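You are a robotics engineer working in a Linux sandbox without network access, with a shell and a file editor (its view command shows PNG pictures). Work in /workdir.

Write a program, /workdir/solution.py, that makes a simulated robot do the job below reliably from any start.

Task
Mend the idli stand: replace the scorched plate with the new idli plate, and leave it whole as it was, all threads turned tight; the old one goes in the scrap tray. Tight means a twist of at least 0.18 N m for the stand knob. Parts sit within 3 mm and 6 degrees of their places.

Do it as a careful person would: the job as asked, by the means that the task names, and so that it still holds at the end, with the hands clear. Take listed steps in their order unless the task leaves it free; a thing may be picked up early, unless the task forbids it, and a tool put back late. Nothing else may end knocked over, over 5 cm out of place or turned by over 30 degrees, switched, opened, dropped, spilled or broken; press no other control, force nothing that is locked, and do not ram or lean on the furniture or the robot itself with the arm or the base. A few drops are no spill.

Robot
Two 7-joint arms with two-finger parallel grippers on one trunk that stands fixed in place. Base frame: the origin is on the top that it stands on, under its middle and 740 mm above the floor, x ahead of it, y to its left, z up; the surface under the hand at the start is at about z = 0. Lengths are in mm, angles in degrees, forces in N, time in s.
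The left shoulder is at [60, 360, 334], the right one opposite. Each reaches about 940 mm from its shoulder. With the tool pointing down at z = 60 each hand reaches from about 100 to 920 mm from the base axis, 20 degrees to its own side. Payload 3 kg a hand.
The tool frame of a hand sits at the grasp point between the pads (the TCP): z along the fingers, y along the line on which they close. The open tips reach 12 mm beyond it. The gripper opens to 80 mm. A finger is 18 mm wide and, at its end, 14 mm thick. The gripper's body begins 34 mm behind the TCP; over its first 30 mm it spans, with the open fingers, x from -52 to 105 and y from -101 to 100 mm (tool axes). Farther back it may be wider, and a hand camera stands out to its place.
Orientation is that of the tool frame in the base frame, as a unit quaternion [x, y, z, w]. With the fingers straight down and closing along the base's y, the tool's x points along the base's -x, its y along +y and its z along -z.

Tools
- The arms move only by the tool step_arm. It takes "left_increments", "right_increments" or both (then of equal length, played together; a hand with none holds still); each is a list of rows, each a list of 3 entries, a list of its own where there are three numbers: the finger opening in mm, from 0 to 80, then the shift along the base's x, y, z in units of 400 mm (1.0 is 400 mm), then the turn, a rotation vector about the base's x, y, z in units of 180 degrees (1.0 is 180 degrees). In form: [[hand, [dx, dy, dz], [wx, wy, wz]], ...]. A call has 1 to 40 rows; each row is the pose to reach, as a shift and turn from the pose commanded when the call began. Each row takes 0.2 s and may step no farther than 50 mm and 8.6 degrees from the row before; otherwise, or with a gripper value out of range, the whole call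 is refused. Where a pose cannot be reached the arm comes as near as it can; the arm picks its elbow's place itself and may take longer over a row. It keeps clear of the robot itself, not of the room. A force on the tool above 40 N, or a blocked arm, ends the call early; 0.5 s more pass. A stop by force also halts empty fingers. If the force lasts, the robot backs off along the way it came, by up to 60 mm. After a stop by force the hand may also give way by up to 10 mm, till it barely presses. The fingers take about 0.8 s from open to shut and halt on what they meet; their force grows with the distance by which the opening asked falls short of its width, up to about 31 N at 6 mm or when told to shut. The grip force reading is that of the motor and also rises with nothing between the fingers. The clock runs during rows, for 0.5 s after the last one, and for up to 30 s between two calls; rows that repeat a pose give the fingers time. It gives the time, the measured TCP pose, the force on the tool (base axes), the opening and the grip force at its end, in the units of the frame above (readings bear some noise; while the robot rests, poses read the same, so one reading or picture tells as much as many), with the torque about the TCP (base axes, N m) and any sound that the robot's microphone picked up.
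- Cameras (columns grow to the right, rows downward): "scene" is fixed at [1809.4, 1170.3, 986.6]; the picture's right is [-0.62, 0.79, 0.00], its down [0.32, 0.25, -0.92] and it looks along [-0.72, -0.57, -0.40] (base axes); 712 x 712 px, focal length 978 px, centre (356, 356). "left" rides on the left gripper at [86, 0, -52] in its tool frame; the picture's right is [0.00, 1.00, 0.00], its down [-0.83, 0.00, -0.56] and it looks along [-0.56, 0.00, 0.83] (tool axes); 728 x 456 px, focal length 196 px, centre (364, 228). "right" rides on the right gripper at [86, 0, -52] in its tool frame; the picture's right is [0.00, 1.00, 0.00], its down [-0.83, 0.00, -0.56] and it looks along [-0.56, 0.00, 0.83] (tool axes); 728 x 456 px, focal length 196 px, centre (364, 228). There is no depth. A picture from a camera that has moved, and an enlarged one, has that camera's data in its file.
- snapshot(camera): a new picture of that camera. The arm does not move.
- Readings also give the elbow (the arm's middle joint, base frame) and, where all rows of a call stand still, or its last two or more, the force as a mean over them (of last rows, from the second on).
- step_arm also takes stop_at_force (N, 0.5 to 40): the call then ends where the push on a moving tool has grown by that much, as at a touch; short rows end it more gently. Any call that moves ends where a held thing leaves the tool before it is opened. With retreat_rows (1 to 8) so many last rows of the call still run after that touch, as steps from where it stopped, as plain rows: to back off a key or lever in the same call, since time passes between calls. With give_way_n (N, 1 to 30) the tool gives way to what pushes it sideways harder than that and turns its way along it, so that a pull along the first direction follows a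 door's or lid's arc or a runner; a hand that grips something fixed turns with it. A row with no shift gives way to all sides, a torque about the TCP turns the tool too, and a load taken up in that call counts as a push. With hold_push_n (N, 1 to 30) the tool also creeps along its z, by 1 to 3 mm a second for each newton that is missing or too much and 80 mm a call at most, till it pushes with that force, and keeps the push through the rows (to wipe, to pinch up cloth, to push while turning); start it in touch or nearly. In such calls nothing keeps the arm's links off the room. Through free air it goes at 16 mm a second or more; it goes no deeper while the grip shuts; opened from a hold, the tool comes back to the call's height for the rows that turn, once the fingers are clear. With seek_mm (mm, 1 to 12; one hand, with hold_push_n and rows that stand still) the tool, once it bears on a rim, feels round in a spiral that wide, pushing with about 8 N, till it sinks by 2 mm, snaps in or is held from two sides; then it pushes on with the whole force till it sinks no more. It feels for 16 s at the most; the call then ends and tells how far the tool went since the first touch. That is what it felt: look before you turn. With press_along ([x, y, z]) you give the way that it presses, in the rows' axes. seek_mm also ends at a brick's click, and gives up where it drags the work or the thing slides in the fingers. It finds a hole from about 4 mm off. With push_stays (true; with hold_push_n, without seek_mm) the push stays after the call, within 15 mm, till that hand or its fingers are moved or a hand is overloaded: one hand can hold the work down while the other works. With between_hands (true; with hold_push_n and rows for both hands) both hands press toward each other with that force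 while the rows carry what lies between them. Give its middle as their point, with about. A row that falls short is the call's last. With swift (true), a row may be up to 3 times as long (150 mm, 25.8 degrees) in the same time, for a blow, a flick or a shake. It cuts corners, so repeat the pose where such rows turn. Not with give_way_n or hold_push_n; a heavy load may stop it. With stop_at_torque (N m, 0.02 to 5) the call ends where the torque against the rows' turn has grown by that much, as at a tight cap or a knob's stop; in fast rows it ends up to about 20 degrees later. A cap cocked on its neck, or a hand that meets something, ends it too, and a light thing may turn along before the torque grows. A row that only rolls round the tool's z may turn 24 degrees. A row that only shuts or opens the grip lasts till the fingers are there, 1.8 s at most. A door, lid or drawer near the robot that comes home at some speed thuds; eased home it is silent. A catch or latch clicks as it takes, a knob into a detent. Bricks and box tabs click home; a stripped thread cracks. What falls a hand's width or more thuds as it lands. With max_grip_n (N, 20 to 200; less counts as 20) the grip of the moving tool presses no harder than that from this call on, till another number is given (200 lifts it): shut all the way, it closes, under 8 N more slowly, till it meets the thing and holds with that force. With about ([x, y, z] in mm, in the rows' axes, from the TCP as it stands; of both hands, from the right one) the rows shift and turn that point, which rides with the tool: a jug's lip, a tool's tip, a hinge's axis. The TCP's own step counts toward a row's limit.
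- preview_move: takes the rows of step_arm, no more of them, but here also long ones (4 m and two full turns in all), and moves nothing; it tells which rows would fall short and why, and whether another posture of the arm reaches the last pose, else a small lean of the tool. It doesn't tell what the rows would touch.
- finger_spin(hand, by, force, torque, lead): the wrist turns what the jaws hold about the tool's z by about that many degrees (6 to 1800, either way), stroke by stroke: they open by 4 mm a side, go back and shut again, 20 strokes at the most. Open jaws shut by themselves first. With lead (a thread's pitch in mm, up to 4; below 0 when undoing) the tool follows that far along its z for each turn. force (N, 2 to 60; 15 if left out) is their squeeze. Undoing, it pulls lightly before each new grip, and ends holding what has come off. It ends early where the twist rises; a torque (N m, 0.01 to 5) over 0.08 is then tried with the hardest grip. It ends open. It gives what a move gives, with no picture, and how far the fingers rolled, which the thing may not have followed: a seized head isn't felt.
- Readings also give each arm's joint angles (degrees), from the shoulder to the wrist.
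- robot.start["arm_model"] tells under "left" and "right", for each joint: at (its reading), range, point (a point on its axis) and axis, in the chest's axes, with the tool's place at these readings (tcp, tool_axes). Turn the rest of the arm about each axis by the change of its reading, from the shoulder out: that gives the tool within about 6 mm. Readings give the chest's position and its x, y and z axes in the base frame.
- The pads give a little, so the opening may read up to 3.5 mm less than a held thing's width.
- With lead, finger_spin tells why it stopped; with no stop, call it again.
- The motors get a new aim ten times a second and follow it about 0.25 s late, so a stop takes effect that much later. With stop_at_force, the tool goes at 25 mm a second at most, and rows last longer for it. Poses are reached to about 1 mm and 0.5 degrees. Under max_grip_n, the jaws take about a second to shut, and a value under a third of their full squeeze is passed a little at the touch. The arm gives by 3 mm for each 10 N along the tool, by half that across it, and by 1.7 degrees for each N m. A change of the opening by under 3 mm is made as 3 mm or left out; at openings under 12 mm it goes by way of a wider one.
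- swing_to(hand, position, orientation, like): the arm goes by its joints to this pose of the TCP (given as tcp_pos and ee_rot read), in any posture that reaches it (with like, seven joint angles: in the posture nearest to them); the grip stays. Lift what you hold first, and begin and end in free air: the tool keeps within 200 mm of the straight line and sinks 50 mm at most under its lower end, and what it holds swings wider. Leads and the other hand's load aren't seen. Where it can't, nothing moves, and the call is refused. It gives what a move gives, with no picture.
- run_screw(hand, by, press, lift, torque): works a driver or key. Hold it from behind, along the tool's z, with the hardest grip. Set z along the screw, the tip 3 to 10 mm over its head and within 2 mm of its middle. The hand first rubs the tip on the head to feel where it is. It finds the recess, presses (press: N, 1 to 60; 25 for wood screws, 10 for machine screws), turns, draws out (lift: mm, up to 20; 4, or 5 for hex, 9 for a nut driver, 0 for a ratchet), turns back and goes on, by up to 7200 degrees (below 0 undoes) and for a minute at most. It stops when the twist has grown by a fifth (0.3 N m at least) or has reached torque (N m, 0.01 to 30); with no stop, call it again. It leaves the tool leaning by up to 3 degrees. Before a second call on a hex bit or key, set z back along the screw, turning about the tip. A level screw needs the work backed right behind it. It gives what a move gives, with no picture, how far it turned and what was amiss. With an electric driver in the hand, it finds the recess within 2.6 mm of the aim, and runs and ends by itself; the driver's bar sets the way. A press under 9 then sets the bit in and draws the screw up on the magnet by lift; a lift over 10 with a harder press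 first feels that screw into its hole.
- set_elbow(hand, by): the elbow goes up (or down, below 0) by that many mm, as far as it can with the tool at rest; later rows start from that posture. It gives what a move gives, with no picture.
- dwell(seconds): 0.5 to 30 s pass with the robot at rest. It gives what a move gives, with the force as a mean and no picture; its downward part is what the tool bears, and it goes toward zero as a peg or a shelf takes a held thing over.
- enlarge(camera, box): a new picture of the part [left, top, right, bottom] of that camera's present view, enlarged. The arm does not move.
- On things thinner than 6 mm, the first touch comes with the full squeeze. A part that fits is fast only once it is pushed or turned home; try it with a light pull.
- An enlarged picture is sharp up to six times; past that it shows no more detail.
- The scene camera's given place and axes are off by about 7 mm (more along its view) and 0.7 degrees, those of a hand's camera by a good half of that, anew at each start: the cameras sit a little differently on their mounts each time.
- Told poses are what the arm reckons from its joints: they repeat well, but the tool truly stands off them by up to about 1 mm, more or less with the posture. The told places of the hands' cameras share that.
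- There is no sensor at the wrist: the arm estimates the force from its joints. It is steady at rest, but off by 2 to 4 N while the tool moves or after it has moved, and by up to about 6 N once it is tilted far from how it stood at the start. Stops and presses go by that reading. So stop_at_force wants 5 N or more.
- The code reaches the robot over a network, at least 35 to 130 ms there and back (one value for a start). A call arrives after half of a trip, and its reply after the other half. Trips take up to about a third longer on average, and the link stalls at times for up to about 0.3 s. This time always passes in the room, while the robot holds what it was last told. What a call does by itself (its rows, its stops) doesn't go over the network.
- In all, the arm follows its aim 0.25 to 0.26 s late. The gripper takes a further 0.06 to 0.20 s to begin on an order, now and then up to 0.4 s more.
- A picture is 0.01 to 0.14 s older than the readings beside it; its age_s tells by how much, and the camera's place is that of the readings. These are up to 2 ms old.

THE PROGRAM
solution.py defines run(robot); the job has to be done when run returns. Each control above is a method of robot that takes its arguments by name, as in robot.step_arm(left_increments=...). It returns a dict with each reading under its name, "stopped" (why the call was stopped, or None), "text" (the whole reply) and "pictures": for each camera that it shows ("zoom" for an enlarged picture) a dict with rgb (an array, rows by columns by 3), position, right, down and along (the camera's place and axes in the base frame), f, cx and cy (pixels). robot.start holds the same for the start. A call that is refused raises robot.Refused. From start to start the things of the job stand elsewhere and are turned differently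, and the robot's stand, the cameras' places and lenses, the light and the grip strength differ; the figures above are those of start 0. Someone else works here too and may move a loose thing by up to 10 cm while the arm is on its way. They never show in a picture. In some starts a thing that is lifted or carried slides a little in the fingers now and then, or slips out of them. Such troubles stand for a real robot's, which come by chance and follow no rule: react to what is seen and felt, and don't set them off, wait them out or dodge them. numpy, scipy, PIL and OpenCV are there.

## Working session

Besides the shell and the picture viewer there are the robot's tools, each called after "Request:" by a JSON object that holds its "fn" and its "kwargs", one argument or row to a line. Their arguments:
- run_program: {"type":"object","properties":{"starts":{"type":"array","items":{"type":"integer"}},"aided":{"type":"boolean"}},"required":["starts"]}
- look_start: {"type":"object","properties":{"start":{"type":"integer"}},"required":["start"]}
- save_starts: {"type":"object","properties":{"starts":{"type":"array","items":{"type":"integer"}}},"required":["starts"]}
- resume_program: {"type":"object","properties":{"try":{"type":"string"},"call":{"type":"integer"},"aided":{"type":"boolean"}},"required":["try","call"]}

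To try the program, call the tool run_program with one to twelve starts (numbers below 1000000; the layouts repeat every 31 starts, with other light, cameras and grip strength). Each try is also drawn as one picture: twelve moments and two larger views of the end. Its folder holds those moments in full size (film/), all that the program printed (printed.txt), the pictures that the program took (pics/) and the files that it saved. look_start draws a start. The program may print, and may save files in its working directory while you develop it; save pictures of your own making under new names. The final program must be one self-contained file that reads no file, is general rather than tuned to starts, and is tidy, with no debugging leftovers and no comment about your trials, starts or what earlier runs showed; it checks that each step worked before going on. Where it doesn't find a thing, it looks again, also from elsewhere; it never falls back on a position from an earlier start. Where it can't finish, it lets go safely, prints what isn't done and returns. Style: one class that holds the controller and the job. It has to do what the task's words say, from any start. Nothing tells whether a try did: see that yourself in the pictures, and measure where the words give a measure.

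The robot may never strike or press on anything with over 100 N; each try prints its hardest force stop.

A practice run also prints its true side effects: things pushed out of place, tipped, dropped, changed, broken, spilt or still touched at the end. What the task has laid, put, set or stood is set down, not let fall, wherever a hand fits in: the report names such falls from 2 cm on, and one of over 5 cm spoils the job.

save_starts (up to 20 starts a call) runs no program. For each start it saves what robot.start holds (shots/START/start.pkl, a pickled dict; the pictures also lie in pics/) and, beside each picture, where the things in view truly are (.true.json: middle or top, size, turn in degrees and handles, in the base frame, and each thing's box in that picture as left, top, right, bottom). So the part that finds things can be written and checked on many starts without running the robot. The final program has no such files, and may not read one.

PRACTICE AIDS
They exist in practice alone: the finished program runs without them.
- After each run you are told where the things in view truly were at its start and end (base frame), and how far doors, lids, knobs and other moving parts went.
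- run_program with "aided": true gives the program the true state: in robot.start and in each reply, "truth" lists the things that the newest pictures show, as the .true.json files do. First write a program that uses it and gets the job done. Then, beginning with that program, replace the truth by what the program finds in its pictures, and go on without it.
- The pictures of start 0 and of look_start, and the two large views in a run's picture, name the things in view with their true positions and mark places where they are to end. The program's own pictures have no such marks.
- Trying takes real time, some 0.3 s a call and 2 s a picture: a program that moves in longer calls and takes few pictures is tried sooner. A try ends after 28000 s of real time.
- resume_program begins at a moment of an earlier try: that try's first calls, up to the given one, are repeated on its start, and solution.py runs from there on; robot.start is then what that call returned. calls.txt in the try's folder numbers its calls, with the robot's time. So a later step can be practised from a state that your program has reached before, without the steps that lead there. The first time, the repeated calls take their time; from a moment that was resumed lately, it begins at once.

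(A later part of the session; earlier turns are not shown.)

```bash
cd /workdir && sed -n 420,900p solution.py
```

```text
        """How far points are from the nearest tall thing, as seen from above."""
        cell = np.clip((points[..., :2] + MAP_HALF) // CELL, 0, 2 * MAP_HALF // CELL).astype(int)
        return self.tall_distance[cell[..., 1], cell[..., 0]]

    def postures(self, hand, goals, swivels=(0, -30, 30, -60, 60)):
        """For each goal, postures with the elbow swung aside by about those angles, and their margins."""
        side, swivel = SIDE[hand], np.tile(swivels, len(goals))
        goals = np.repeat(goals, len(swivels), 0)
        bearing = heading_of(goals[:, :2, 3] - 210 * goals[:, :2, 2] - self.shoulder(hand))
        seeds = np.tile([0.0, 10, 0, 115, 0, 60, 0], (len(goals), 1))
        seeds[:, 0], seeds[:, 2] = -side * (bearing + swivel), 0.8 * side * swivel
        seeds[:, 6] = wrap(side * (yaw_of(goals) - bearing) + 45) - 45
        joints, margin = self.track(hand, seeds, goals, 25)
        return joints.reshape(-1, len(swivels), 7), (margin - abs(joints[:, 2]) / 10).reshape(-1, len(swivels))

    def legs(self, hand, grip, drop, roll):
        """The way from the grip to the drop and up from there, as (tool pose, whether the load is carried across)."""
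        def rolled(T):
            return [T @ pose(rotation=turn('z', a)) for a in (roll / 2, roll, 0, -roll / 2, -roll, 0)]

        over_grip, over_drop = at_height(grip, self.cruise), at_height(drop, self.cruise)
        way = [(T, False) for T in (rolled(grip) if roll and apart(grip, self.stand).max() < 30 else [])]
        way += [(self.between(hand, grip, over_grip, s), False) for s in (0.5, 1)]
        way += [(self.between(hand, over_grip, over_drop, s), True) for s in np.arange(1, 11) / 10]
        way += [(self.between(hand, over_drop, drop, s), False) for s in (0.5, 1)]
        way += [(T, False) for T in (rolled(drop) if roll and apart(drop, self.stand).max() < 30 else [])]
        return way + [(over_drop, False), (at_height(drop, HIGH), False)]

    def routes(self, pairs, load, roll):
        """The pairs of grip and drop that an arm has a clear way for, best first, as (hand, joints, grip, drop)."""
        found = []
        grips, index = np.unique(pairs[:, 0], axis=0, return_inverse=True)
        for hand in SIDE:
            joints, margin = self.postures(hand, grips)
            pair, posture = np.nonzero(((margin > 0) & (margin >= np.sort(margin, 1)[:, -2:-1]))[index.ravel()])
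            if not len(pair):
                continue
            grip, drop = pairs[pair, 0], pairs[pair, 1]
            joints, margin = self.track(hand, joints[index.ravel()[pair], posture], grip, 0)
            for T, carried in self.legs(hand, grip, drop, roll):
                alive = margin > 0
                if alive.any():
                    joints[alive], left = self.track(hand, joints[alive], T[alive], load=load if carried else NO_LOAD)
                    margin[alive] = np.minimum(margin[alive], left)
            effort = apart(grip, drop) + abs(wrap(yaw_of(drop) - yaw_of(grip))) + 2 * abs(joints[:, 2]) + abs(joints[:, 4])
            merit = margin - effort / 30 + 4 * (hand == self.hand)
            found += [(merit[i], hand, joints[i], grip[i], drop[i]) for i in np.nonzero(margin > 0)[0]]
        return [route[1:] for route in sorted(found, key=lambda route: -route[0])]

    def set_out(self, choices, load=NO_LOAD, roll=0, heights=(HOVER, HIGH)):
        """Choose a route that the arm confirms and hover over its far end; return (grip, drop), or None.

        The choices are stacks of such pairs; they and the heights to travel at come in order of preference.
        """
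        for self.cruise, pairs in itertools.product(heights, filter(len, choices)):
            failed = []
            for hand, joints, grip, drop in self.routes(pairs, load, roll):
                if any(sum(other == hand and alike(end, T) for other, T in failed) > 1 for end in (grip, drop)):
                    continue
                self.take_turn(hand)
                way = [T for T, _ in self.legs(hand, grip, drop, roll)][::-1] + [grip]
                if not self.swing(hand, way[0], joints):
                    failed.append((hand, drop))
                elif not self.in_reach(way):
                    failed.append((hand, grip if self.in_reach(way[:len(way) // 2]) else drop))
                else:
                    self.lift(self.cruise)
                    self.call('dwell', seconds=0.5)
                    return grip, drop
                if len(failed) > 12:
                    break
        return None

    def stopovers(self, spots, goal, lean, load, roll=0):
        """Those of the spots from which the arms have the most ways on to the goal."""
        if not len(spots):
            return spots
        self.cruise = HOVER
        pairs = np.concatenate([transfers(spot, [goal], (-60, 0, 60), [lean], np.arange(-180, 180, 30)) for spot in spots])
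        starts = [grip[:3, 3] for _, _, grip, _ in self.routes(pairs, load, roll)]
        spots, counts = np.unique(np.reshape(starts, (-1, 3)), axis=0, return_counts=True)
        return spots[counts > counts.max(initial=0) / 3]

    def room(self, points, handled=None):
        """How far points of the table are from the things on it, but for the one being handled."""
        taken = [(self.stand, PLATE_RADIUS + 25), (self.tray, 0.65 * TRAY_SIZE)] + [(T, 20) for T in self.blocked]
        taken += [(T, 40 if name == KNOB else PLATE_RADIUS + self.overlap(T))
                  for name, T in self.lying.items() if name != handled]
        return np.min([np.linalg.norm(points[..., :2] - T[:2, 3], axis=-1) - size for T, size in taken], 0)

    def has_room(self, poses, handled):
        """For each tool pose, whether a hand that comes so low keeps off the other things."""
        balls, radii = apply(poses, HAND_BALLS[:, :3]), HAND_BALLS[:, 3]
        return ((self.room(balls, handled) > radii) | (balls[..., 2] - radii > HUB_TOP + 4)).all(-1)

    def with_room(self, pairs, handled):
        return pairs[self.has_room(pairs, handled).all(1)]

    # ------------------------------------------------------------------ seeing

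    def as_view(self, hand, picture):
        told = pose(picture['position'], Rotation.from_matrix(
            np.transpose([picture['right'], picture['down'], picture['along']])).as_matrix())
        return {'hand': hand, 'image': np.log(np.float32(picture['rgb']) + 20), 'f': picture['f'], 'told': told,
                'centre': np.array([picture['cx'], picture['cy']]) - 0.5, 'camera': told @ self.camera_error[hand]}

    def look(self, point=None, radius=None):
        """The working hand's view: all of it, or enlarged round a point; None if that is out of sight."""
        hand = self.hand
        if point is None:
            return self.as_view(hand, self.robot.snapshot(camera=hand)['pictures'][hand])
        view = self.blank_view[hand]
        view = dict(view, camera=self.tcp(hand) @ view['camera'] @ self.camera_error[hand])
        size = np.array(view['image'].shape[1::-1])
        if (abs(self.project(view, point) - size / 2) > size / 2).any():
            return None
        ring = np.clip(self.project(view, outline([(*point, radius, 16)])[0]), 0, size)
        half = size / 2 * np.clip((np.ptp(ring, axis=0) / size).max(), 1 / 6, 1)
        middle = np.clip((ring.min(0) + ring.max(0)) / 2, half, size - half)
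        box = np.r_[middle - half, middle + half].round().astype(int).tolist()
        return self.as_view(hand, self.robot.enlarge(camera=hand, box=box)['pictures']['zoom'])

    @staticmethod
    def project(view, points):
        local = apply(np.linalg.inv(view['camera']), points)
        return view['centre'] + view['f'] * local[..., :2] / np.maximum(local[..., 2:], 1e-3)

    @staticmethod
    def sample(image, pixels, how=cv2.INTER_LINEAR):
        return cv2.remap(image, np.float32(np.clip(pixels, -99, 9999)), None, how, borderValue=(np.nan,) * 4)

    def flatten(self, view, frame, half, step):
        """The picture as it lies on the xy plane of a frame, and the coordinates of its rows and columns."""
        ticks = np.arange(-round(half / step), round(half / step) + 1) * step
        x, y = np.meshgrid(ticks, ticks)
        blur = 0.4 * step * view['f'] / np.linalg.norm(view['camera'][:3, 3] - frame[:3, 3])
        pixels = self.project(view, apply(frame, np.dstack([x, y, 0 * x])))
        return self.sample(cv2.GaussianBlur(view['image'], (0, 0), blur), pixels), ticks

    @staticmethod
    def edges(image):
        """Gradients with their angle doubled, so that either contrast counts alike; and their noise level."""
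        gradient = cv2.Sobel(image, -1, 1, 0) + 1j * cv2.Sobel(image, -1, 0, 1)
        field = (gradient ** 2).sum(2)
        return np.nan_to_num(field), np.nanmedian(np.r_[abs(field).ravel(), 0]) + 1e-4

    def match(self, view, guess, reach, model, count=1, step=1.5):
        """The places near the guess, in its plane, where the model's outline lies best on edges."""
        points, normals = model
        frame = guess @ pose((0, 0, points[0, 2]))
        size = int(100 / step)
        flat, ticks = self.flatten(view, frame, reach + size * step, step)
        field, noise = self.edges(flat)
        field = field / (abs(field) + 6 * noise + 0.1)
        field = cv2.GaussianBlur(np.float32(np.dstack([field.real, field.imag])), (0, 0), 0.7)
        eye = apply(np.linalg.inv(frame), view['camera'][:3, 3])
        grow = eye[2] / (eye[2] - points[:, 2:] + points[0, 2])
        yaws = np.arange(-60, 60, 5) if model is FLAT else [0]
        scores = []
        for yaw in yaws:
            spots = eye[:2] + (points @ turn('z', yaw)[:2].T - eye[:2]) * grow
            column, row = np.clip(np.round(spots / step).astype(int) + size, 0, 2 * size).T
            way = (normals @ turn('z', yaw).T @ [1, 1j, 0]) ** 2
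            kernel = np.zeros((2 * size + 1, 2 * size + 1, 2), np.float32)
            np.add.at(kernel, (row, column), np.c_[way.real, way.imag] / len(way))
            scores.append(cv2.matchTemplate(field, kernel, cv2.TM_CCORR))
        scores, ticks, found = np.array(scores), ticks[size:-size], []
        for _ in range(count):
            k, row, column = np.unravel_index(scores.argmax(), scores.shape)
            found.append((scores.max(), guess @ pose((ticks[column], ticks[row], 0), turn('z', yaws[k]))))
            scores[:, np.hypot(ticks[:, None] - ticks[row], ticks - ticks[column]) < 60] = -1
        return found

    def fit(self, view, T, model, spans, freedom=6):
        """Draw the model's outline onto ever nearer edges; return its pose and the share that lies on one."""
        points, normals = model
        scale = view['f'] / np.linalg.norm(view['camera'][:3, 3] - T[:3, 3])
        field, noise = self.edges(cv2.GaussianBlur(view['image'], (0, 0), 0.8))
        field = np.float32(np.dstack([field.real, field.imag]))
        for span in spans:
            span = max(span * scale, 1.5)
            pixels = self.project(view, apply(T, points))
            along = self.project(view, apply(T, points + 0.01 * np.cross([0, 0, 1], normals))) - pixels
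            across = along[:, ::-1] * [1, -1] / (np.linalg.norm(along, axis=1, keepdims=True) + 1e-12)
            offsets = np.arange(-span, span + 0.01, 0.2)
            values = np.nan_to_num(self.sample(field, pixels[:, None] + offsets[:, None] * across[:, None], cv2.INTER_CUBIC))
            values = (values @ [1, 1j]) * np.conj(across @ [1, 1j])[:, None] ** 2
            inner = values.real[:, 1:-1]
            peaks = ((inner >= values.real[:, 2:]) & (inner > values.real[:, :-2]) & (inner > 3 * noise)
                     & (inner > abs(values.imag[:, 1:-1])))
            seen = peaks.any(1)
            if seen.sum() < 12:
                return T, 0
            best = (peaks * abs(inner) ** 0.25 * np.exp(-(offsets[1:-1] / span) ** 2)).argmax(1)
            targets = pixels + offsets[1:-1][best, None] * across

            def miss(v):
                moved = T @ nudge(np.pad(v, (0, 6 - freedom)))
                return np.sum((self.project(view, apply(moved, points[seen])) - targets[seen]) * across[seen], 1)

            result = least_squares(miss, np.zeros(freedom), loss='cauchy', f_scale=span / 4, max_nfev=12)
            T = T @ nudge(np.pad(result.x, (0, 6 - freedom)))
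        return T, np.sum(abs(result.fun) < span / 2) / len(points)

    def find_plate(self, view, guess, reach, shifts=((0, 0), (8, 0), (-8, 0), (16, 0), (-16, 0))):
        """The pose of a plate near the guess, or None; `shifts` are changes of height and pitch to try."""
        best, best_share = None, 0.33
        for rise, pitch in shifts if view else ():
            start = guess @ pose((0, 0, rise + HUB_TOP), turn('y', pitch)) @ pose((0, 0, -HUB_TOP))
            T = self.match(view, start, reach, FLAT)[0][1]
            T = self.fit(view, T, FACE, (5, 4, 3, 2, 1.5, 1))[0]
            T, share = self.fit(view, T, PLATE, (1, 0.7, 0.5))
            if share > best_share:
                best, best_share = T, share
            if share > 0.5:
                break
        return best

    def find_loose_plate(self, view, guess, reach):
        """As find_plate, for a plate on the table, which may lie upside down."""
        T = self.find_plate(view, guess @ OVERTURN if tilt_of(guess) > 90 else guess, reach)
        if T is not None and T[2, 3] > 10:
            face = self.fit(view, T, FACE, (3, 2, 1.5, 1, 0.7))[0]
            underside, share = self.fit(view, face, UNDERSIDE, (1, 0.7, 0.5))
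            if share > self.fit(view, face, PLATE, (1, 0.7, 0.5))[1]:
                return underside @ OVERTURN
        return T

    def find_foot(self, view, guess, reach):
        """The pose of the bare stand, by the change of colour round it where no loose plate covers that; or None."""
        if view is None:
            return None
        view = dict(view, image=self.chroma(view['image']))
        T = self.match(view, guess, reach, FOOT)[0][1]
        shown = np.ones(len(FOOT[0]), bool)
        for name, other in self.lying.items():
            shown &= (name == KNOB) | (apart(pose(apply(T, FOOT[0])), other) > PLATE_RADIUS + 3)
        if shown.mean() < 0.45:
            return None
        T, share = self.fit(view, T, [part[shown] for part in FOOT], (3, 2, 1.5), 2)
        return T if share > 0.55 else None

    def grey_spots(self, view):
        """Grey patches on the table that are round, dark and of the knob's size, as (likeness, pose)."""
        flat, ticks = self.flatten(view, at_height(MIDDLE, KNOB_RADIUS), SURVEYED + 50, 2.5)
        off = self.chroma(flat) - self.table_colour[view['hand']]
        grey, found = np.uint8((off[..., 1] > 0.3) & (off[..., 0] < 0.13)), []
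        for contour in cv2.findContours(grey, cv2.RETR_EXTERNAL, cv2.CHAIN_APPROX_NONE)[0]:
            patch = cv2.drawContours(np.zeros_like(grey), [contour], 0, 1, -1)
            spots = ticks[np.argwhere(patch)[:, ::-1]]
            if len(spots) > 20 and np.median(flat[patch > 0, 1]) < np.nanmedian(flat[..., 1]) - 0.3:
                radii = 2 * np.sqrt(np.linalg.eigvalsh(np.cov(spots.T)))
                found.append((1 - abs(radii / KNOB_RADIUS - 1).max(), pose((*MIDDLE[:2, 3] + spots.mean(0), 0))))
        return [spot for spot in found if spot[0] > 0.5]

    @staticmethod
    def slopes(image, blur):
        image = cv2.GaussianBlur(np.float32(image), (0, 0), blur)
        return np.nan_to_num(np.dstack([cv2.Sobel(image, -1, 1, 0), cv2.Sobel(image, -1, 0, 1)]))

    def find_knob(self, view, guess, reach):
        """The knob near the guess, by its dark silhouette: the spot under its head, with z along its axis; or None."""
        if view is None:
            return None
        for reach, step in ((reach, 1), (6, 0.4)):
            frame, size = pose(guess[:3, 3] + (0, 0, KNOB_RADIUS)), int(32 / step)
            flat, ticks = self.flatten(view, frame, reach + size * step, step)
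            field = self.slopes(flat[..., :2].mean(2), 0.8) / step
            field /= np.linalg.norm(field, axis=2, keepdims=True) + 0.6
            eye, scores = (view['camera'] - frame)[:3, 3], []
            for rest in KNOB_RESTS:
                silhouette = np.full((2 * size + 1, 2 * size + 1), 255, np.uint8)
                for part in KNOB_PARTS:
                    rays = apply(rest, part) - (0, 0, KNOB_RADIUS) - eye
                    spots = (eye - rays * eye[2] / rays[:, 2:])[:, :2] / step + size
                    cv2.fillConvexPoly(silhouette, cv2.convexHull(np.int32(16 * spots)), 0, shift=4)
                kernel = self.slopes(silhouette, 0.7)
                scores.append(cv2.matchTemplate(field, kernel / np.linalg.norm(kernel, axis=2).sum(), cv2.TM_CCORR))
            k, row, column = np.unravel_index(np.argmax(scores), np.shape(scores))
            guess = pose(guess[:3, 3] + (ticks[size + column], ticks[size + row], 0), KNOB_RESTS[k][:3, :3])
        if np.max(scores) < 0.5:
            return None
        return guess if k > 1 else pose(guess[:3, 3], turn('x', 180 * self.shows_bore(view, guess)))

    def shows_bore(self, view, knob):
        """Whether the end of the knob that is up has a hole in it: a dark spot, with brighter ground all round."""
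        flat = self.flatten(view, pose(knob[:3, 3] + (0, 0, KNOB_HEIGHT)), 10, 1)[0].mean(2)
        ground = np.min([np.roll(flat, shift, (0, 1)) for shift in polar(5, np.arange(0, 360, 45)).round().astype(int)], 0)
        return (ground - flat)[5:-5, 5:-5].max() > 0.25

    @staticmethod
    def chroma(image):
        return image[..., [0, 2]] - image[..., 1:2]

    def is_table(self, view, flat, redder=0.13):
        off = self.chroma(flat) - self.table_colour[view['hand']]
        return (off[..., 0] > -0.13) & (off[..., 0] < redder) & (abs(off[..., 1]) < 0.28)

    def find_tray(self, view, guess, reach):
        """The pose of the tray as a red square of its size, or None."""
        if view is None:
            return None
        flat, ticks = self.flatten(view, at_height(guess, TRAY_TOP - 4), reach + TRAY_SIZE, 3)
        red = np.uint8(self.chroma(flat)[..., 0] - self.table_colour[view['hand']][0] > 0.35)
        for contour in cv2.findContours(red, cv2.RETR_EXTERNAL, cv2.CHAIN_APPROX_SIMPLE)[0]:
            middle, sides, _ = cv2.minAreaRect(contour)
            if np.all(abs(3 * np.array(sides) - TRAY_SIZE) < 20) and 9 * cv2.contourArea(contour) > 0.5 * TRAY_SIZE ** 2:
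                return pose((*apply(guess, (*(ticks[0] + 3 * np.array(middle)), 0))[:2], TRAY_FLOOR))
        return None

    def is_scorched(self, view, plate):
        """Steel is much greyer than the table; a scorched plate is at least as warm in colour."""
        flat = self.flatten(view, plate @ pose((0, 0, FACE_TOP)), 50, 2)[0]
        return np.nanmedian((self.chroma(flat) - self.table_colour[view['hand']]) @ [1, -1]) > -0.09

    # ------------------------------------------------------------------ getting to know the table

    @staticmethod
    def seat(level):
        return FIRST_SEAT + SPACING * level

    def overviews(self):
        """Wide views of the table from one place after another; the first two cover all of it."""
        for x, y, yaw in ((400, 125, 0), (330, 480, 45), (500, 0, 0), (300, 60, -30)):
            for hand, side in SIDE.items():
                self.take_turn(hand)
                if self.swing(hand, tool_pose((x, side * y, HIGH), side * yaw, UPRIGHT_CAMERA)):
                    view = self.look()
                    if hand not in self.table_colour:
                        self.learn_table_colour(view)
                    yield view

    def learn_table_colour(self, view):
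        colours = self.chroma(self.flatten(view, MIDDLE, 400, 5)[0][:, 45:115]).reshape(-1, 2)
        colours = colours[np.isfinite(colours).all(1)]
        counts, red, blue = np.histogram2d(*colours.T, bins=(np.arange(-1, 1.5, 0.05), np.arange(-2, 1, 0.1)))
        i, j = np.unravel_index(cv2.blur(counts, (3, 3)).argmax(), counts.shape)
        self.table_colour[view['hand']] = np.median(colours[(abs(colours - (red[i], blue[j])) < (0.15, 0.3)).all(1)], 0)

    def go_over(self, point, hands=SIDE, yaw=None, z=HIGH):
        """Bring a camera as nearly over a point as an arm comfortably can, if asked at about that yaw."""
        ticks = np.arange(-240, 241, 60)
        dx, dy, yaws = (a.ravel() for a in np.meshgrid(ticks, ticks, np.arange(-180, 180, 30)))
        goals = tool_pose(np.c_[point[0] + dx, point[1] + dy, np.full(len(dx), z)], yaws, UPRIGHT_CAMERA)
        goals[:, :2, 3] += polar(42, yaws)
        options = []
        for hand in hands:
            joints, margin = self.postures(hand, goals, [0])
            cost = np.hypot(dx, dy) + 10 * (45 - margin[:, 0]) + abs(joints[:, 0, 4]) - 30 * (hand == self.hand)
            cost += 0 if yaw is None else 3 * abs(wrap(yaws - yaw))
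            options += [(cost[i], hand, goals[i], joints[i, 0]) for i in np.argsort(cost)[:4]]
        for _, hand, goal, joints in sorted(options, key=lambda option: option[0]):
            self.take_turn(hand)
            if self.swing(hand, at_height(goal, HIGH), joints):
                if z < HIGH:
                    self.lift(z)
                return self.call('dwell', seconds=0.5)
        raise RuntimeError('no arm gets a view of %s' % np.round(point[:2]))

    def search(self, what, suspects, confirm, views=()):
        """Go over each place on the table that a wide view suggests till `confirm` finds the thing there."""
        def on_table(guess):
            return guess[0, 3] < FARTHEST - PLATE_RADIUS and (self.tall_distance is None or self.from_tall(guess[:, 3]) > 0)

        seen = []
        for batch in itertools.chain([views], ([view] for view in self.overviews())):
            hints = sorted((hint for view in batch for hint in suspects(view)), key=lambda hint: -hint[0])
            for guess in [guess for _, guess in hints if on_table(guess)][:4]:
                if sum(apart(guess, other) < 30 for other in seen) < 2:
                    seen.append(guess)
                    found = confirm(guess)
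                    if found is not None:
                        return found
        raise RuntimeError('the %s is nowhere to be seen' % what)

    def search_stand(self, views=()):
        def suspects(view):
            if not self.stack:
                return self.match(view, MIDDLE, SURVEYED, FOOT, 3, 2.5)
            return self.match(view, at_height(MIDDLE, self.seat(len(self.stack) - 1)), SURVEYED, FLAT, 2, 2.5)

        def confirm(guess):
            self.go_over(guess[:2, 3])
            return self.see_stand(guess, 40)

        return self.search('stand', suspects, confirm, views)

    def search_plate(self, views=()):
        """The pose of a plate on the table that is none of those already known."""
        def unknown(T):
            known = [other for name, other in self.lying.items() if name != KNOB]
            return all(apart(T, other) > 70 for other in known + [self.stand])

        def suspects(view):
            return [hint for hint in self.match(view, at_height(MIDDLE, 3), SURVEYED + 50, FLAT, 6, 2.5) if unknown(hint[1])]

        def confirm(guess):
            outward = (guess - self.stand)[:2, 3] / apart(guess, self.stand)
            self.go_over(guess[:2, 3] + outward * max(0, 190 - apart(guess, self.stand)))
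            plate = self.find_loose_plate(self.look(apply(guess, (0, 0, FACE_TOP)), 125), guess, 30)
            return plate if plate is not None and unknown(plate) and plate[2, 3] < 60 else None

        return self.search('plate', suspects, confirm, views)

    def search_knob(self):
        """Note where the knob is: on the rod, on the top plate, or on the table; begin over the stand."""
        def confirm(guess):
            self.go_over(guess[:2, 3])
            return self.find_knob(self.look(guess[:3, 3], 70), guess, 30)

        view = self.look((*self.stand[:2, 3], ROD_TOP), 110)
        if self.find_knob(view, at_height(self.stand, KNOB_SEAT + THREAD_LENGTH), 3) is not None:
            self.screwed = self.screwed or 0
        else:
            knob = self.find_knob(view, at_height(self.stand, self.top[2, 3] + 6), 65)
            self.screwed = None
            self.lying[KNOB] = self.search(KNOB, self.grey_spots, confirm) if knob is None else knob

    def search_tray(self, views=()):
        def suspects(view):
            tray = self.find_tray(view, MIDDLE, 500)
            return [] if tray is None else [(1, tray)]

        return self.search('scrap tray', suspects, lambda tray: tray, views)

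    def see_tray(self):
        """Note where the tray is; return whether it showed from where the hand is."""
        tray = self.find_tray(self.look(), self.tray, 120)
        self.tray = self.search_tray() if tray is None else tray
        return tray is not None

    def see_stand(self, guess, reach):
        """Look at the stand from where the hand is and note its place; return how many plates are on it, or None."""
        expected = len(self.stack)
        view = self.look((*guess[:2, 3], self.seat(expected - 1) + FACE_TOP), PLATE_RADIUS + 15 + reach)
        possible = [count for count in (expected, expected - 1, expected + 1) if 0 <= count <= LEVELS]
        for count in possible:
            if count == 0:
                top = self.find_foot(view, pose((*guess[:2, 3], 0)), reach)
            else:
                top = self.find_plate(view, pose((*guess[:2, 3], self.seat(count - 1))), reach)
                if top is None or tilt_of(top) > 5 or top[2, 3] < FIRST_SEAT - 8:
                    continue
                count = int(round((top[2, 3] - FIRST_SEAT) / SPACING)) + 1
                if self.hand not in self.calibrated and abs(count - expected) < 2:
                    count = expected
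            if top is not None and count in possible:
                if count and count == self.count:
                    self.yaws = [yaw + wrap(yaw_of(top) - yaw_of(self.top), 120) for yaw in self.yaws]
                elif 0 < count < (self.count or 0) and apart(top, self.stand) > 8:
                    self.yaws = []
                self.count, self.top, self.stand = count, top, pose((*apply(top, (0, 0, FACE_TOP))[:2], 0))
                self.top_scorched = count > 0 and self.is_scorched(view, top)
                return count
        return None

    def calibrate(self, hand):
        """Find how the camera truly sits on its hand, from views of the top plate from several sides."""
        bearing = heading_of(self.stand[:2, 3] - self.shoulder(hand))
        told, seen = [], []
        for yaw, aside, z in ((0, 0, HIGH), (-75, 70, 300), (75, -70, 300), (-150, 0, 300), (40, 90, HIGH), (-40, -90, 300)):
            yaw = bearing + SIDE[hand] * yaw
            self.go_over(self.stand[:2, 3] + polar(aside, yaw + 90), [hand], yaw, z)
            view = self.look(apply(self.top, (0, 0, FACE_TOP)), PLATE_RADIUS + 25)
            plate = self.find_plate(view, pose((*self.top[:2, 3], self.seat(LEVELS - 1))), 20)
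            if plate is not None:
                told.append(view['told'])
                seen.append(np.linalg.inv(view['camera']) @ plate @ pose((0, 0, FACE_TOP)))
            if len(told) == 4:
                break
        if len(told) < 3:
            raise RuntimeError('the %s camera does not see the stand well' % hand)

        def miss(v):
            plates = np.array(told) @ nudge(v) @ np.array(seen)
            places, tilts = plates[:, :3, 3], np.degrees(plates[:, :2, 2])
            return np.r_[(places - places.mean(0)).ravel() / 0.2, (tilts - tilts.mean(0)).ravel() / 0.25,
                         (places[:, 2].mean() - self.seat(LEVELS - 1) - FACE_TOP) / 0.3, tilts.mean(0) / 0.3,
                         v / (4, 4, 8, 0.4, 0.4, 0.4)]

        self.camera_error[hand] = nudge(least_squares(miss, np.zeros(6), loss='soft_l1').x)
```

```bash
cd /workdir && sed -n 900,1290p solution.py
```

```text
        self.camera_error[hand] = nudge(least_squares(miss, np.zeros(6), loss='soft_l1').x)
        self.calibrated.add(hand)
        self.top = told[-1] @ self.camera_error[hand] @ seen[-1] @ pose((0, 0, -FACE_TOP))
        self.stand = pose((*self.top[:2, 3], 0))

    @staticmethod
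    def without_hand(view):
        """A wide view with the open fingers and the gripper's body blanked out."""
        rows, columns = np.indices(view['image'].shape[:2])
        aside, below = abs(columns - view['centre'][0]) / view['f'], (rows - view['centre'][1]) / view['f']
        hidden = (below > 0.8) | ((below > 0.24) & (aside > 0.31) & (aside < 0.45 + below))
        return dict(view, image=np.where(hidden[..., None], np.float32('nan'), view['image']))

    def draw_map(self, views):
        """Mark the bare table; whatever is bright and neither a part of the job nor the robot counts as tall."""
        free = bright = False
        columns = [(self.stand[:2, 3], PLATE_RADIUS + 15, ROD_TOP), (self.tray[:2, 3], 0.75 * TRAY_SIZE, TRAY_TOP)]
        columns += [(T[:2, 3], PLATE_RADIUS + 15, HUB_TOP + 20) for T in self.lying.values()]
        columns += [((0, 0), 110, 330)] + [(self.shoulder(hand), 150, 330) for hand in SIDE]
        for view in views:
            flat, ticks = self.flatten(self.without_hand(view), pose(), MAP_HALF, CELL)
            cells, eye = np.dstack(np.meshgrid(ticks, ticks)), view['camera'][:3, 3]
            table = self.is_table(view, flat)
            known = np.zeros_like(table)
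            for middle, radius, top in columns:
                for z in np.linspace(0, top, 8):
                    known |= np.linalg.norm(cells + (eye[:2] - cells) * z / eye[2] - middle, axis=2) < radius
            free |= table
            bright |= ~table & ~known & (flat[..., 1] > np.median(flat[table][:, 1]) - 0.35)
        self.free = cv2.morphologyEx(np.uint8(free), cv2.MORPH_CLOSE, np.ones((3, 3)))
        tall = cv2.morphologyEx(np.uint8(bright) & ~self.free, cv2.MORPH_OPEN, np.ones((3, 3)))
        self.tall_distance = CELL * cv2.distanceTransform(1 - tall, cv2.DIST_L2, 5)

    def survey(self):
        views = list(itertools.islice(self.overviews(), 4))
        self.search_stand(views)
        for hand in sorted(SIDE, key=lambda hand: hand != self.hand):
            self.calibrate(hand)
        self.home = self.top
        self.lying[NEW] = self.search_plate(views)
        self.tray = self.search_tray(views)
        self.draw_map(views)

    def free_spots(self, radius, near, z):
        """Points at a height over bare places for a thing of that radius: the handiest ones, and a spread of the rest.

        Those come first that leave room for the plates that are still on the stand.
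        """
        def plates_beside(spot):
            return len(spread(wide[np.linalg.norm(wide - spot, axis=1) > radius + PLATE_RADIUS + 10], 2 * PLATE_RADIUS + 10))

        ticks = np.arange(-MAP_HALF, MAP_HALF + 1, CELL)
        cells = np.dstack(np.meshgrid(ticks, ticks))[::2, ::2].reshape(-1, 2)
        room = np.minimum(CELL * cv2.distanceTransform(self.free, cv2.DIST_L2, 5)[::2, ::2].ravel(), self.room(cells))
        room[(cells[:, 0] < 120) | (abs(cells - MIDDLE[:2, 3]).max(1) > SURVEYED)] = 0
        from_robot = np.linalg.norm(cells[:, None] - [(0, 0), *map(self.shoulder, SIDE)], axis=2).min(1)
        cost = np.linalg.norm(cells - near[:2, 3], axis=1) + 3 * np.maximum(280 - from_robot, 0)
        cost += 60 * np.maximum(radius + 20 - room, 0)
        fits, wide = room > radius + 5, cells[room > PLATE_RADIUS + 10]
        spots = spread(cells[fits][np.argsort(cost[fits])], 34)
        if not spots:
            raise RuntimeError('the table has no room left')
        spots.sort(key=lambda spot: -min(plates_beside(spot), len(self.stack) - 1))
        spots = np.c_[spots, np.full(len(spots), z)]
        return spots[:12], spots[12::len(spots) // 30 + 1]

    def overlap(self, plate):
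        """How far a plate on the table has to come out to be clear of the stand."""
        return max(0, 2 * PLATE_RADIUS + 8 - apart(plate, self.stand))

    def check_spot(self, spot, radius):
        view = self.look((*spot[:2, 3], 0), radius + 25)
        flat, ticks = self.flatten(view, at_height(pose(spot[:3, 3]), 0), radius + 8, 3)
        other = ~self.is_table(view, flat, 0.25) & np.isfinite(flat[..., 0]) & (np.hypot(ticks, ticks[:, None]) < radius + 8)
        if cv2.erode(np.uint8(other), np.ones((5, 5))).any():
            self.blocked.append(spot)
            raise RuntimeError('something lies where it meant to set down')

    def check_stand(self):
        before = self.stand
        count = self.see_stand(self.stand, 12)
        if count is None:
            count = self.see_stand(self.stand, 120)
        if count != len(self.stack) or apart(self.stand, before) > 25:
            raise RuntimeError('the stand is not as it was left')

    def see_knob_height(self, highest=ROD_TOP + 5):
        """The height of the knob's underside on or over the rod: where its dark neck ends against the steel."""
        view = self.look((*self.stand[:2, 3], ROD_TOP), 32)
        bearing = heading_of((view['camera'] - self.stand)[:2, 3])
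        ring = self.stand[:2, 3] + polar(NECK_RADIUS, bearing + np.arange(-60, 61, 10))
        heights = np.arange(highest, KNOB_SEAT - 8, -0.25)
        points = np.array([[(*spot, z) for spot in ring] for z in heights])
        bright = np.nan_to_num(np.median(self.sample(view['image'], self.project(view, points)).mean(2), 1), nan=9)
        return heights[6 + (bright[6:] - bright[:-6] > 0.45).argmax()]

    # ------------------------------------------------------------------ handling plates

    def hub_grip(self, plate, like, depth):
        """The tool pose, turned like another, with the pads' middle that deep under the top of the hub."""
        lean = np.cross((0, 0, 1), plate[:3, 2]) * (tilt_of(plate) > 1.5)
        rotation = Rotation.from_rotvec(lean).as_matrix() @ like[:3, :3]
        return pose(apply(plate, (0, 0, HUB_TOP - depth)) - rotation @ (0, 0, PAD_MIDDLE), rotation)

    def see_lying(self, name, reach):
        """Look for a thing on the table where it was last seen, and note its pose."""
        guess = self.lying.pop(name)
        self.missing = name
        if name == KNOB:
            found = self.find_knob(self.look(guess[:3, 3], reach + 40), guess, reach)
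        else:
            found = self.find_loose_plate(self.look(apply(guess, (0, 0, FACE_TOP)), reach + 90), guess, reach)
        if found is None or apart(found, guess) > reach + 10:
            raise RuntimeError('the %s is not where it was' % name)
        self.lying[name], self.missing = found, None
        return found

    def check_lying(self, name, reach):
        """As see_lying, for a thing that should still lie as it did."""
        before, found = self.lying[name], self.see_lying(name, reach)
        if apart(found, before) > 25 or found[:3, 2] @ before[:3, 2] < 0.8:
            raise RuntimeError('the %s has been moved' % name)
        return found

    def close_on(self, name, width):
        self.lying.pop(name, None)
        self.missing = name
        self.set_fingers(HUB_SHUT if width is HUB_WIDTH else 0)
        if not self.holds(width):
            raise RuntimeError('the fingers missed the %s' % name)

    def push(self, goal, step, touch, slack=4):
        """Go to a pose against light drag, as on the rod; fail where something bars the way."""
        for _ in range(4):
            before = self.tcp(self.hand)
            if not self.move(goal, step, touch=touch):
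                return
            if np.linalg.norm(self.tcp(self.hand)[:3, 3] - goal[:3, 3]) < slack:
                return
            if np.linalg.norm(self.tcp(self.hand)[:3, 3] - before[:3, 3]) < 3:
                break
        raise RuntimeError('something is in the way of the %s hand' % self.hand)

    def see_held(self, held):
        """The pose in the tool frame of the plate in the hand, given where it should be."""
        self.check_held(HUB_WIDTH, 'plate')
        tcp = self.tcp(self.hand)
        plate = self.find_plate(self.look(apply(tcp @ held, (0, 0, FACE_TOP)), PLATE_RADIUS + 15), tcp @ held, 10,
                                ((0, 0), (-4, 0), (0, 8), (0, -8), (-8, 0), (0, 16), (0, -16)))
        return held if plate is None else np.linalg.inv(tcp) @ plate

    def grip_top(self, like):
        """Grip the hub of the top plate, as deep as the rod allows."""
        grip = self.hub_grip(self.top, like, GRIP_DEPTH)
        grip[2, 3] = max(grip[2, 3], LOWEST_ON_ROD)
        self.move(at_height(grip, HOVER))
        self.move(at_height(grip, grip[2, 3] + 22), 20)
        self.settle(at_height(grip, grip[2, 3] + 22))
        self.push(grip, 5, 6, 2)
        self.set_fingers(HUB_SHUT)
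        if not self.holds(HUB_WIDTH):
            raise RuntimeError('the fingers missed the hub')
        self.refuge = self.tcp(self.hand)

    def fetch_from_stand(self, grip):
        """Draw the top plate off the rod; return its pose in the tool frame."""
        self.grip_top(grip)
        self.missing = self.stack.pop()
        self.push(at_height(self.refuge, HOVER), 8, 12)
        self.call('dwell', seconds=0.5)
        return np.linalg.inv(self.refuge) @ self.top

    def fetch_from_table(self, name, grip, depth):
        """Take up a plate that lies on the table; return its pose in the tool frame."""
        self.cross(grip, 45)
        self.check_lying(name, 110)
        near = self.hub_grip(self.lying[name], grip, depth)
        self.move(at_height(near, near[2, 3] + 60))
        self.call('dwell', seconds=0.5)
        plate = self.check_lying(name, 20)
        grip = self.hub_grip(plate, grip, depth)
        self.settle(at_height(grip, grip[2, 3] + 25))
        self.push(grip, 8, 6, 2)
        self.close_on(name, HUB_WIDTH)
        self.refuge = self.tcp(self.hand)
        held = np.linalg.inv(self.refuge) @ plate
        outward = (plate - self.stand)[:3, 3] * (1, 1, 0) / apart(plate, self.stand)
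        if self.overlap(plate) and self.stack:
            self.refuge = pose(outward * self.overlap(plate) + (0, 0, 1)) @ self.refuge
            self.push(self.refuge, 8, 10)
        self.push(at_height(self.refuge, self.refuge[2, 3] + 15), 5, 12)
        self.refuge = self.level_pose(self.refuge @ held, 0) @ np.linalg.inv(held)
        self.move(at_height(self.refuge, HOVER), 30)
        self.call('dwell', seconds=0.5)
        return held

    @staticmethod
    def level_pose(T, z):
        return pose((*T[:2, 3], z), turn('z', yaw_of(T)))

    def lower(self, goal):
        """Go straight down till the hand or its load bears on something; return whether that is at the goal."""
        height = self.tcp(self.hand)[2, 3]
        for z, step, touch in ((min(goal[2, 3] + 15, height), 10, 10), (goal[2, 3] - 4, 5, 5)):
            for _ in range(8):
                touched = self.move(at_height(goal, z), step, touch=touch)
                before, height = height, self.tcp(self.hand)[2, 3]
                if not touched or height < goal[2, 3] + 2 or before - height < 1.2:
                    break
        return height < goal[2, 3] + 15

    def set_down(self, goal):
        if not self.lower(goal):
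            raise RuntimeError('something is under what the %s hand is setting down' % self.hand)
        self.release()

    def release(self):
        self.set_fingers(80)
        self.refuge = None
        self.rise(max(HOVER, self.tcp(self.hand)[2, 3]))
        self.call('dwell', seconds=0.5)

    def lay_plate(self, name, held, drop, floor):
        """Carry the held plate to the drop pose, and lay it on the table or in the tray."""
        def laid(held):
            return pose((*drop[:2, 3], floor), turn('z', yaw_of(drop @ held))) @ np.linalg.inv(held)

        self.refuge = drop
        held = self.see_held(held)
        self.cross(laid(held))
        held = self.see_held(held)
        self.set_down(laid(held))
        self.lying[name] = laid(held) @ held
        self.see_lying(name, 25)

    def choose_place(self, source, scrap, leans):
        """Plan the way from a point to the scrap tray or a bare spot; return grip, drop and the floor's height."""
        def set_out(*places):
            turns = np.arange(-120, 121, 30)
            return self.set_out([transfers(source, goals, turns, [lean]) for lean in leans for goals in places], PLATE_LOAD)

        height = HUB_TOP - GRIP_DEPTH + PAD_MIDDLE
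        route = scrap and set_out([(*self.tray[:2, 3], TRAY_FLOOR + height)])
        if route:
            grip, drop = route
            if not self.see_tray() or apart(self.tray, drop) > 30:
                raise RuntimeError('the scrap tray has been moved')
            drop[:2, 3] = self.tray[:2, 3]
            return grip, drop, TRAY_FLOOR
        goal = at_height(self.tray if scrap else self.stand, FIRST_SEAT + height)
        places = self.free_spots(PLATE_RADIUS, goal, height)
        if apart(pose(source), goal) > 30:
            places = *(self.stopovers(spots, goal[:3, 3], LEAN, PLATE_LOAD) for spots in places), *places
        route = set_out(*filter(len, places))
        if route is None:
            raise RuntimeError('no arm has a clear way to a bare spot')
        self.check_spot(route[1], PLATE_RADIUS)
        return *route, 0

    def unstack(self):
        """Move the top plate to a bare spot or, if it is the scorched one, to the scrap tray."""
        level = len(self.stack) - 1
        scrap = self.stack[-1] == SCORCHED or level == 0 and SCORCHED not in self.lying
        grip, drop, floor = self.choose_place((*self.stand[:2, 3], self.seat(level) + HUB_TOP), scrap, [LEAN])
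        self.cross(grip, 45)
        self.check_stand()
        if self.top_scorched:
            self.stack[-1], self.wanted[level] = SCORCHED, NEW
        if self.top_scorched == scrap:
            self.yaws.append(yaw_of(self.top) - STAGGER * level)
            self.lay_plate(self.stack[-1], self.fetch_from_stand(grip), drop, floor)
        elif scrap:
            raise RuntimeError('no plate looks scorched')

    def shift(self, name):
        """Move a plate on the table to a bare spot or, if it is the scorched one, to the scrap tray."""
        if tilt_of(self.lying[name]) > 90:
            return self.flip(name)
        grip, drop, floor = self.choose_place(apply(self.lying[name], (0, 0, HUB_TOP)), name == SCORCHED, [LEAN, 25, 5])
        self.lay_plate(name, self.fetch_from_table(name, grip, GRIP_DEPTH), drop, floor)

    def flip(self, name):
        """Turn an overturned plate: raise its edge on one finger, pinch it, and let it down on the other finger."""
        def frames(spots, headings):
            return pose(np.reshape(spots, (-1, 1, 3)) * (1, 1, 0), turn('z', np.ravel(headings))).reshape(-1, 4, 4)

        plate = self.lying[name]
        gaps = frames(plate[:3, 3], yaw_of(plate) + np.add.outer((0, 120, 240), (-10, 0, 10)))
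        spots = frames(np.vstack(self.free_spots(PLATE_RADIUS + 15, plate, 0))[::2], np.arange(0, 360, 30))
        pairs = self.with_room(np.array([(gap @ scoop_pose(side), spot @ scoop_pose(-side)) for side in (1, -1) for gap in gaps
                                         for spot in spots if abs(wrap(yaw_of(spot) - yaw_of(gap))) > 30]), name)
        roomy = self.room(2 * plate[:2, 3] - pairs[:, 0, :2, 3], name) > 35  # behind the plate, where it slides to
        route = self.set_out([pairs[roomy], pairs[~roomy]], HANGING_LOAD, heights=[HIGH])
        if route is None:
            raise RuntimeError('no arm has room to turn the %s over' % name)
        side = np.sign(route[0][2, 1])
        gap, spot = route[0] @ np.linalg.inv(scoop_pose(side)), route[1] @ np.linalg.inv(scoop_pose(-side))
        self.check_spot(spot, PLATE_RADIUS)
        self.move(at_height(route[0], HIGH), arc=True)
        for z, reach in ((HIGH, 110), (HOVER, 20)):
            self.move(gap @ scoop_pose(side, z=z))
            self.call('dwell', seconds=0.5)
            gap[:2, 3] = self.check_lying(name, reach)[:2, 3]
        self.settle(gap @ scoop_pose(side, z=70))
        self.push(gap @ scoop_pose(side), 5, 6, 2)
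        self.missing = name
        del self.lying[name]
        self.move(gap @ scoop_pose(side, 53), 5)
        for tilt, bank, deeper in ((16, 59, 2), (28, 68, 6), (42, 60, 9), (55, 40, 12), (57, 22, 12)):
            edge = polar(2 * PLATE_RADIUS, tilt) - (PLATE_RADIUS + 3, 0)
            self.move(gap @ scoop_pose(side, *edge - polar(40, -bank), bank) @ pose((0, 0, deeper)), 8)
        self.set_fingers(24)
        self.move(self.tcp(self.hand) @ pose((0, 0, 6)), 4)
        self.close_on(name, EDGE_WIDTH)
        self.refuge = spot @ scoop_pose(-side, 41, 79)
        self.move(pose(gap[:3, :3] @ (45, 0, 10)) @ self.tcp(self.hand), 12)
        self.lift(HIGH, step=20)
        self.move(at_height(self.refuge, HIGH), 25, arc=True)
        self.lift(125, step=25)
        self.move(self.refuge, 5, touch=5)
        self.set_fingers(80)
        self.move(spot @ scoop_pose(-side, 51), 5)
        self.move(spot @ scoop_pose(-side, 85), 4)
        self.release()
        self.lying[name] = spot
        self.see_lying(name, 90)

    def wanted_yaw(self, level):
        """The yaw that keeps the stack's stagger, by the median of what the plates had."""
        return self.yaws[-1] + np.median(wrap(np.array(self.yaws) - self.yaws[-1], 120)) + self.lag + STAGGER * level

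    def restack(self):
        """Thread the next plate onto the rod."""
        level = len(self.stack)
        name = self.wanted[level]
        twist = wrap(self.wanted_yaw(level) - yaw_of(self.lying[name]), 120)
        turns = [angle for angle in (twist - 120, twist, twist + 120) if abs(angle) < 165]
        goal = *self.stand[:2, 3], self.seat(level) + HUB_TOP + 3
        route = self.set_out([transfers(apply(self.lying[name], (0, 0, HUB_TOP)), [goal], turns, [LEAN])], PLATE_LOAD)
        if route is None:
            return self.shift(name)
        grip, drop = route
        self.check_stand()
        held = self.fetch_from_table(name, grip, GRIP_DEPTH if level else GRIP_DEPTH - 2)

        def seated(held):
            plate = self.level_pose(drop @ held, self.seat(level))
            plate = plate @ pose(rotation=turn('z', wrap(self.wanted_yaw(level) - yaw_of(plate), 120)))
            plate[:2, 3] = self.stand[:2, 3]
            return plate @ np.linalg.inv(held)

        held = self.see_held(held)
        self.cross(seated(held))
        goal = seated(self.see_held(held))
        self.thread(goal, ROD_TOP - self.seat(level) - HUB_BOTTOM)
        self.refuge = at_height(self.tcp(self.hand), max(goal[2, 3], LOWEST_ON_ROD + 4))
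        self.set_down(self.refuge)
        self.stack.append(name)
        self.missing = None
        self.check_stand()

    def thread(self, goal, rise, wiggle=0):
        """Get the held thing's bore over the rod's tip, which it meets that far above the goal."""
        for over in SIDESTEPS @ at_height(goal, goal[2, 3] + rise + 4):
            self.move(over, 10)
            self.settle(over)
            self.move(at_height(over, over[2, 3] - 13), 3, touch=6)
            for angle in (-wiggle, wiggle, 0):
                if self.tcp(self.hand)[2, 3] < over[2, 3] - 9:
                    return
                if angle:
                    self.roll(angle, 6, hold_push_n=12)
            self.lift(over[2, 3], step=5)
        raise RuntimeError('the bore does not find the rod')

    def top_error(self):
        """How far the top plate has to be turned to keep the stagger."""
        return wrap(self.wanted_yaw(len(self.stack) - 1) - yaw_of(self.top), 120)

    def top_gap(self):
        return self.top[2, 3] - self.seat(len(self.stack) - 1)

    def align_top(self):
        """Raise the top plate a little on the rod, turn it into place and seat it."""
        level = len(self.stack) - 1
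        hub = *self.stand[:2, 3], self.seat(level) + HUB_TOP
        route = self.set_out([transfers(hub, [hub], [self.top_error()], [LEAN])], heights=[HOVER])
        if route is None:
            raise RuntimeError('no arm has a clear way to the top plate')
        self.check_stand()
        self.grip_top(route[0])
```

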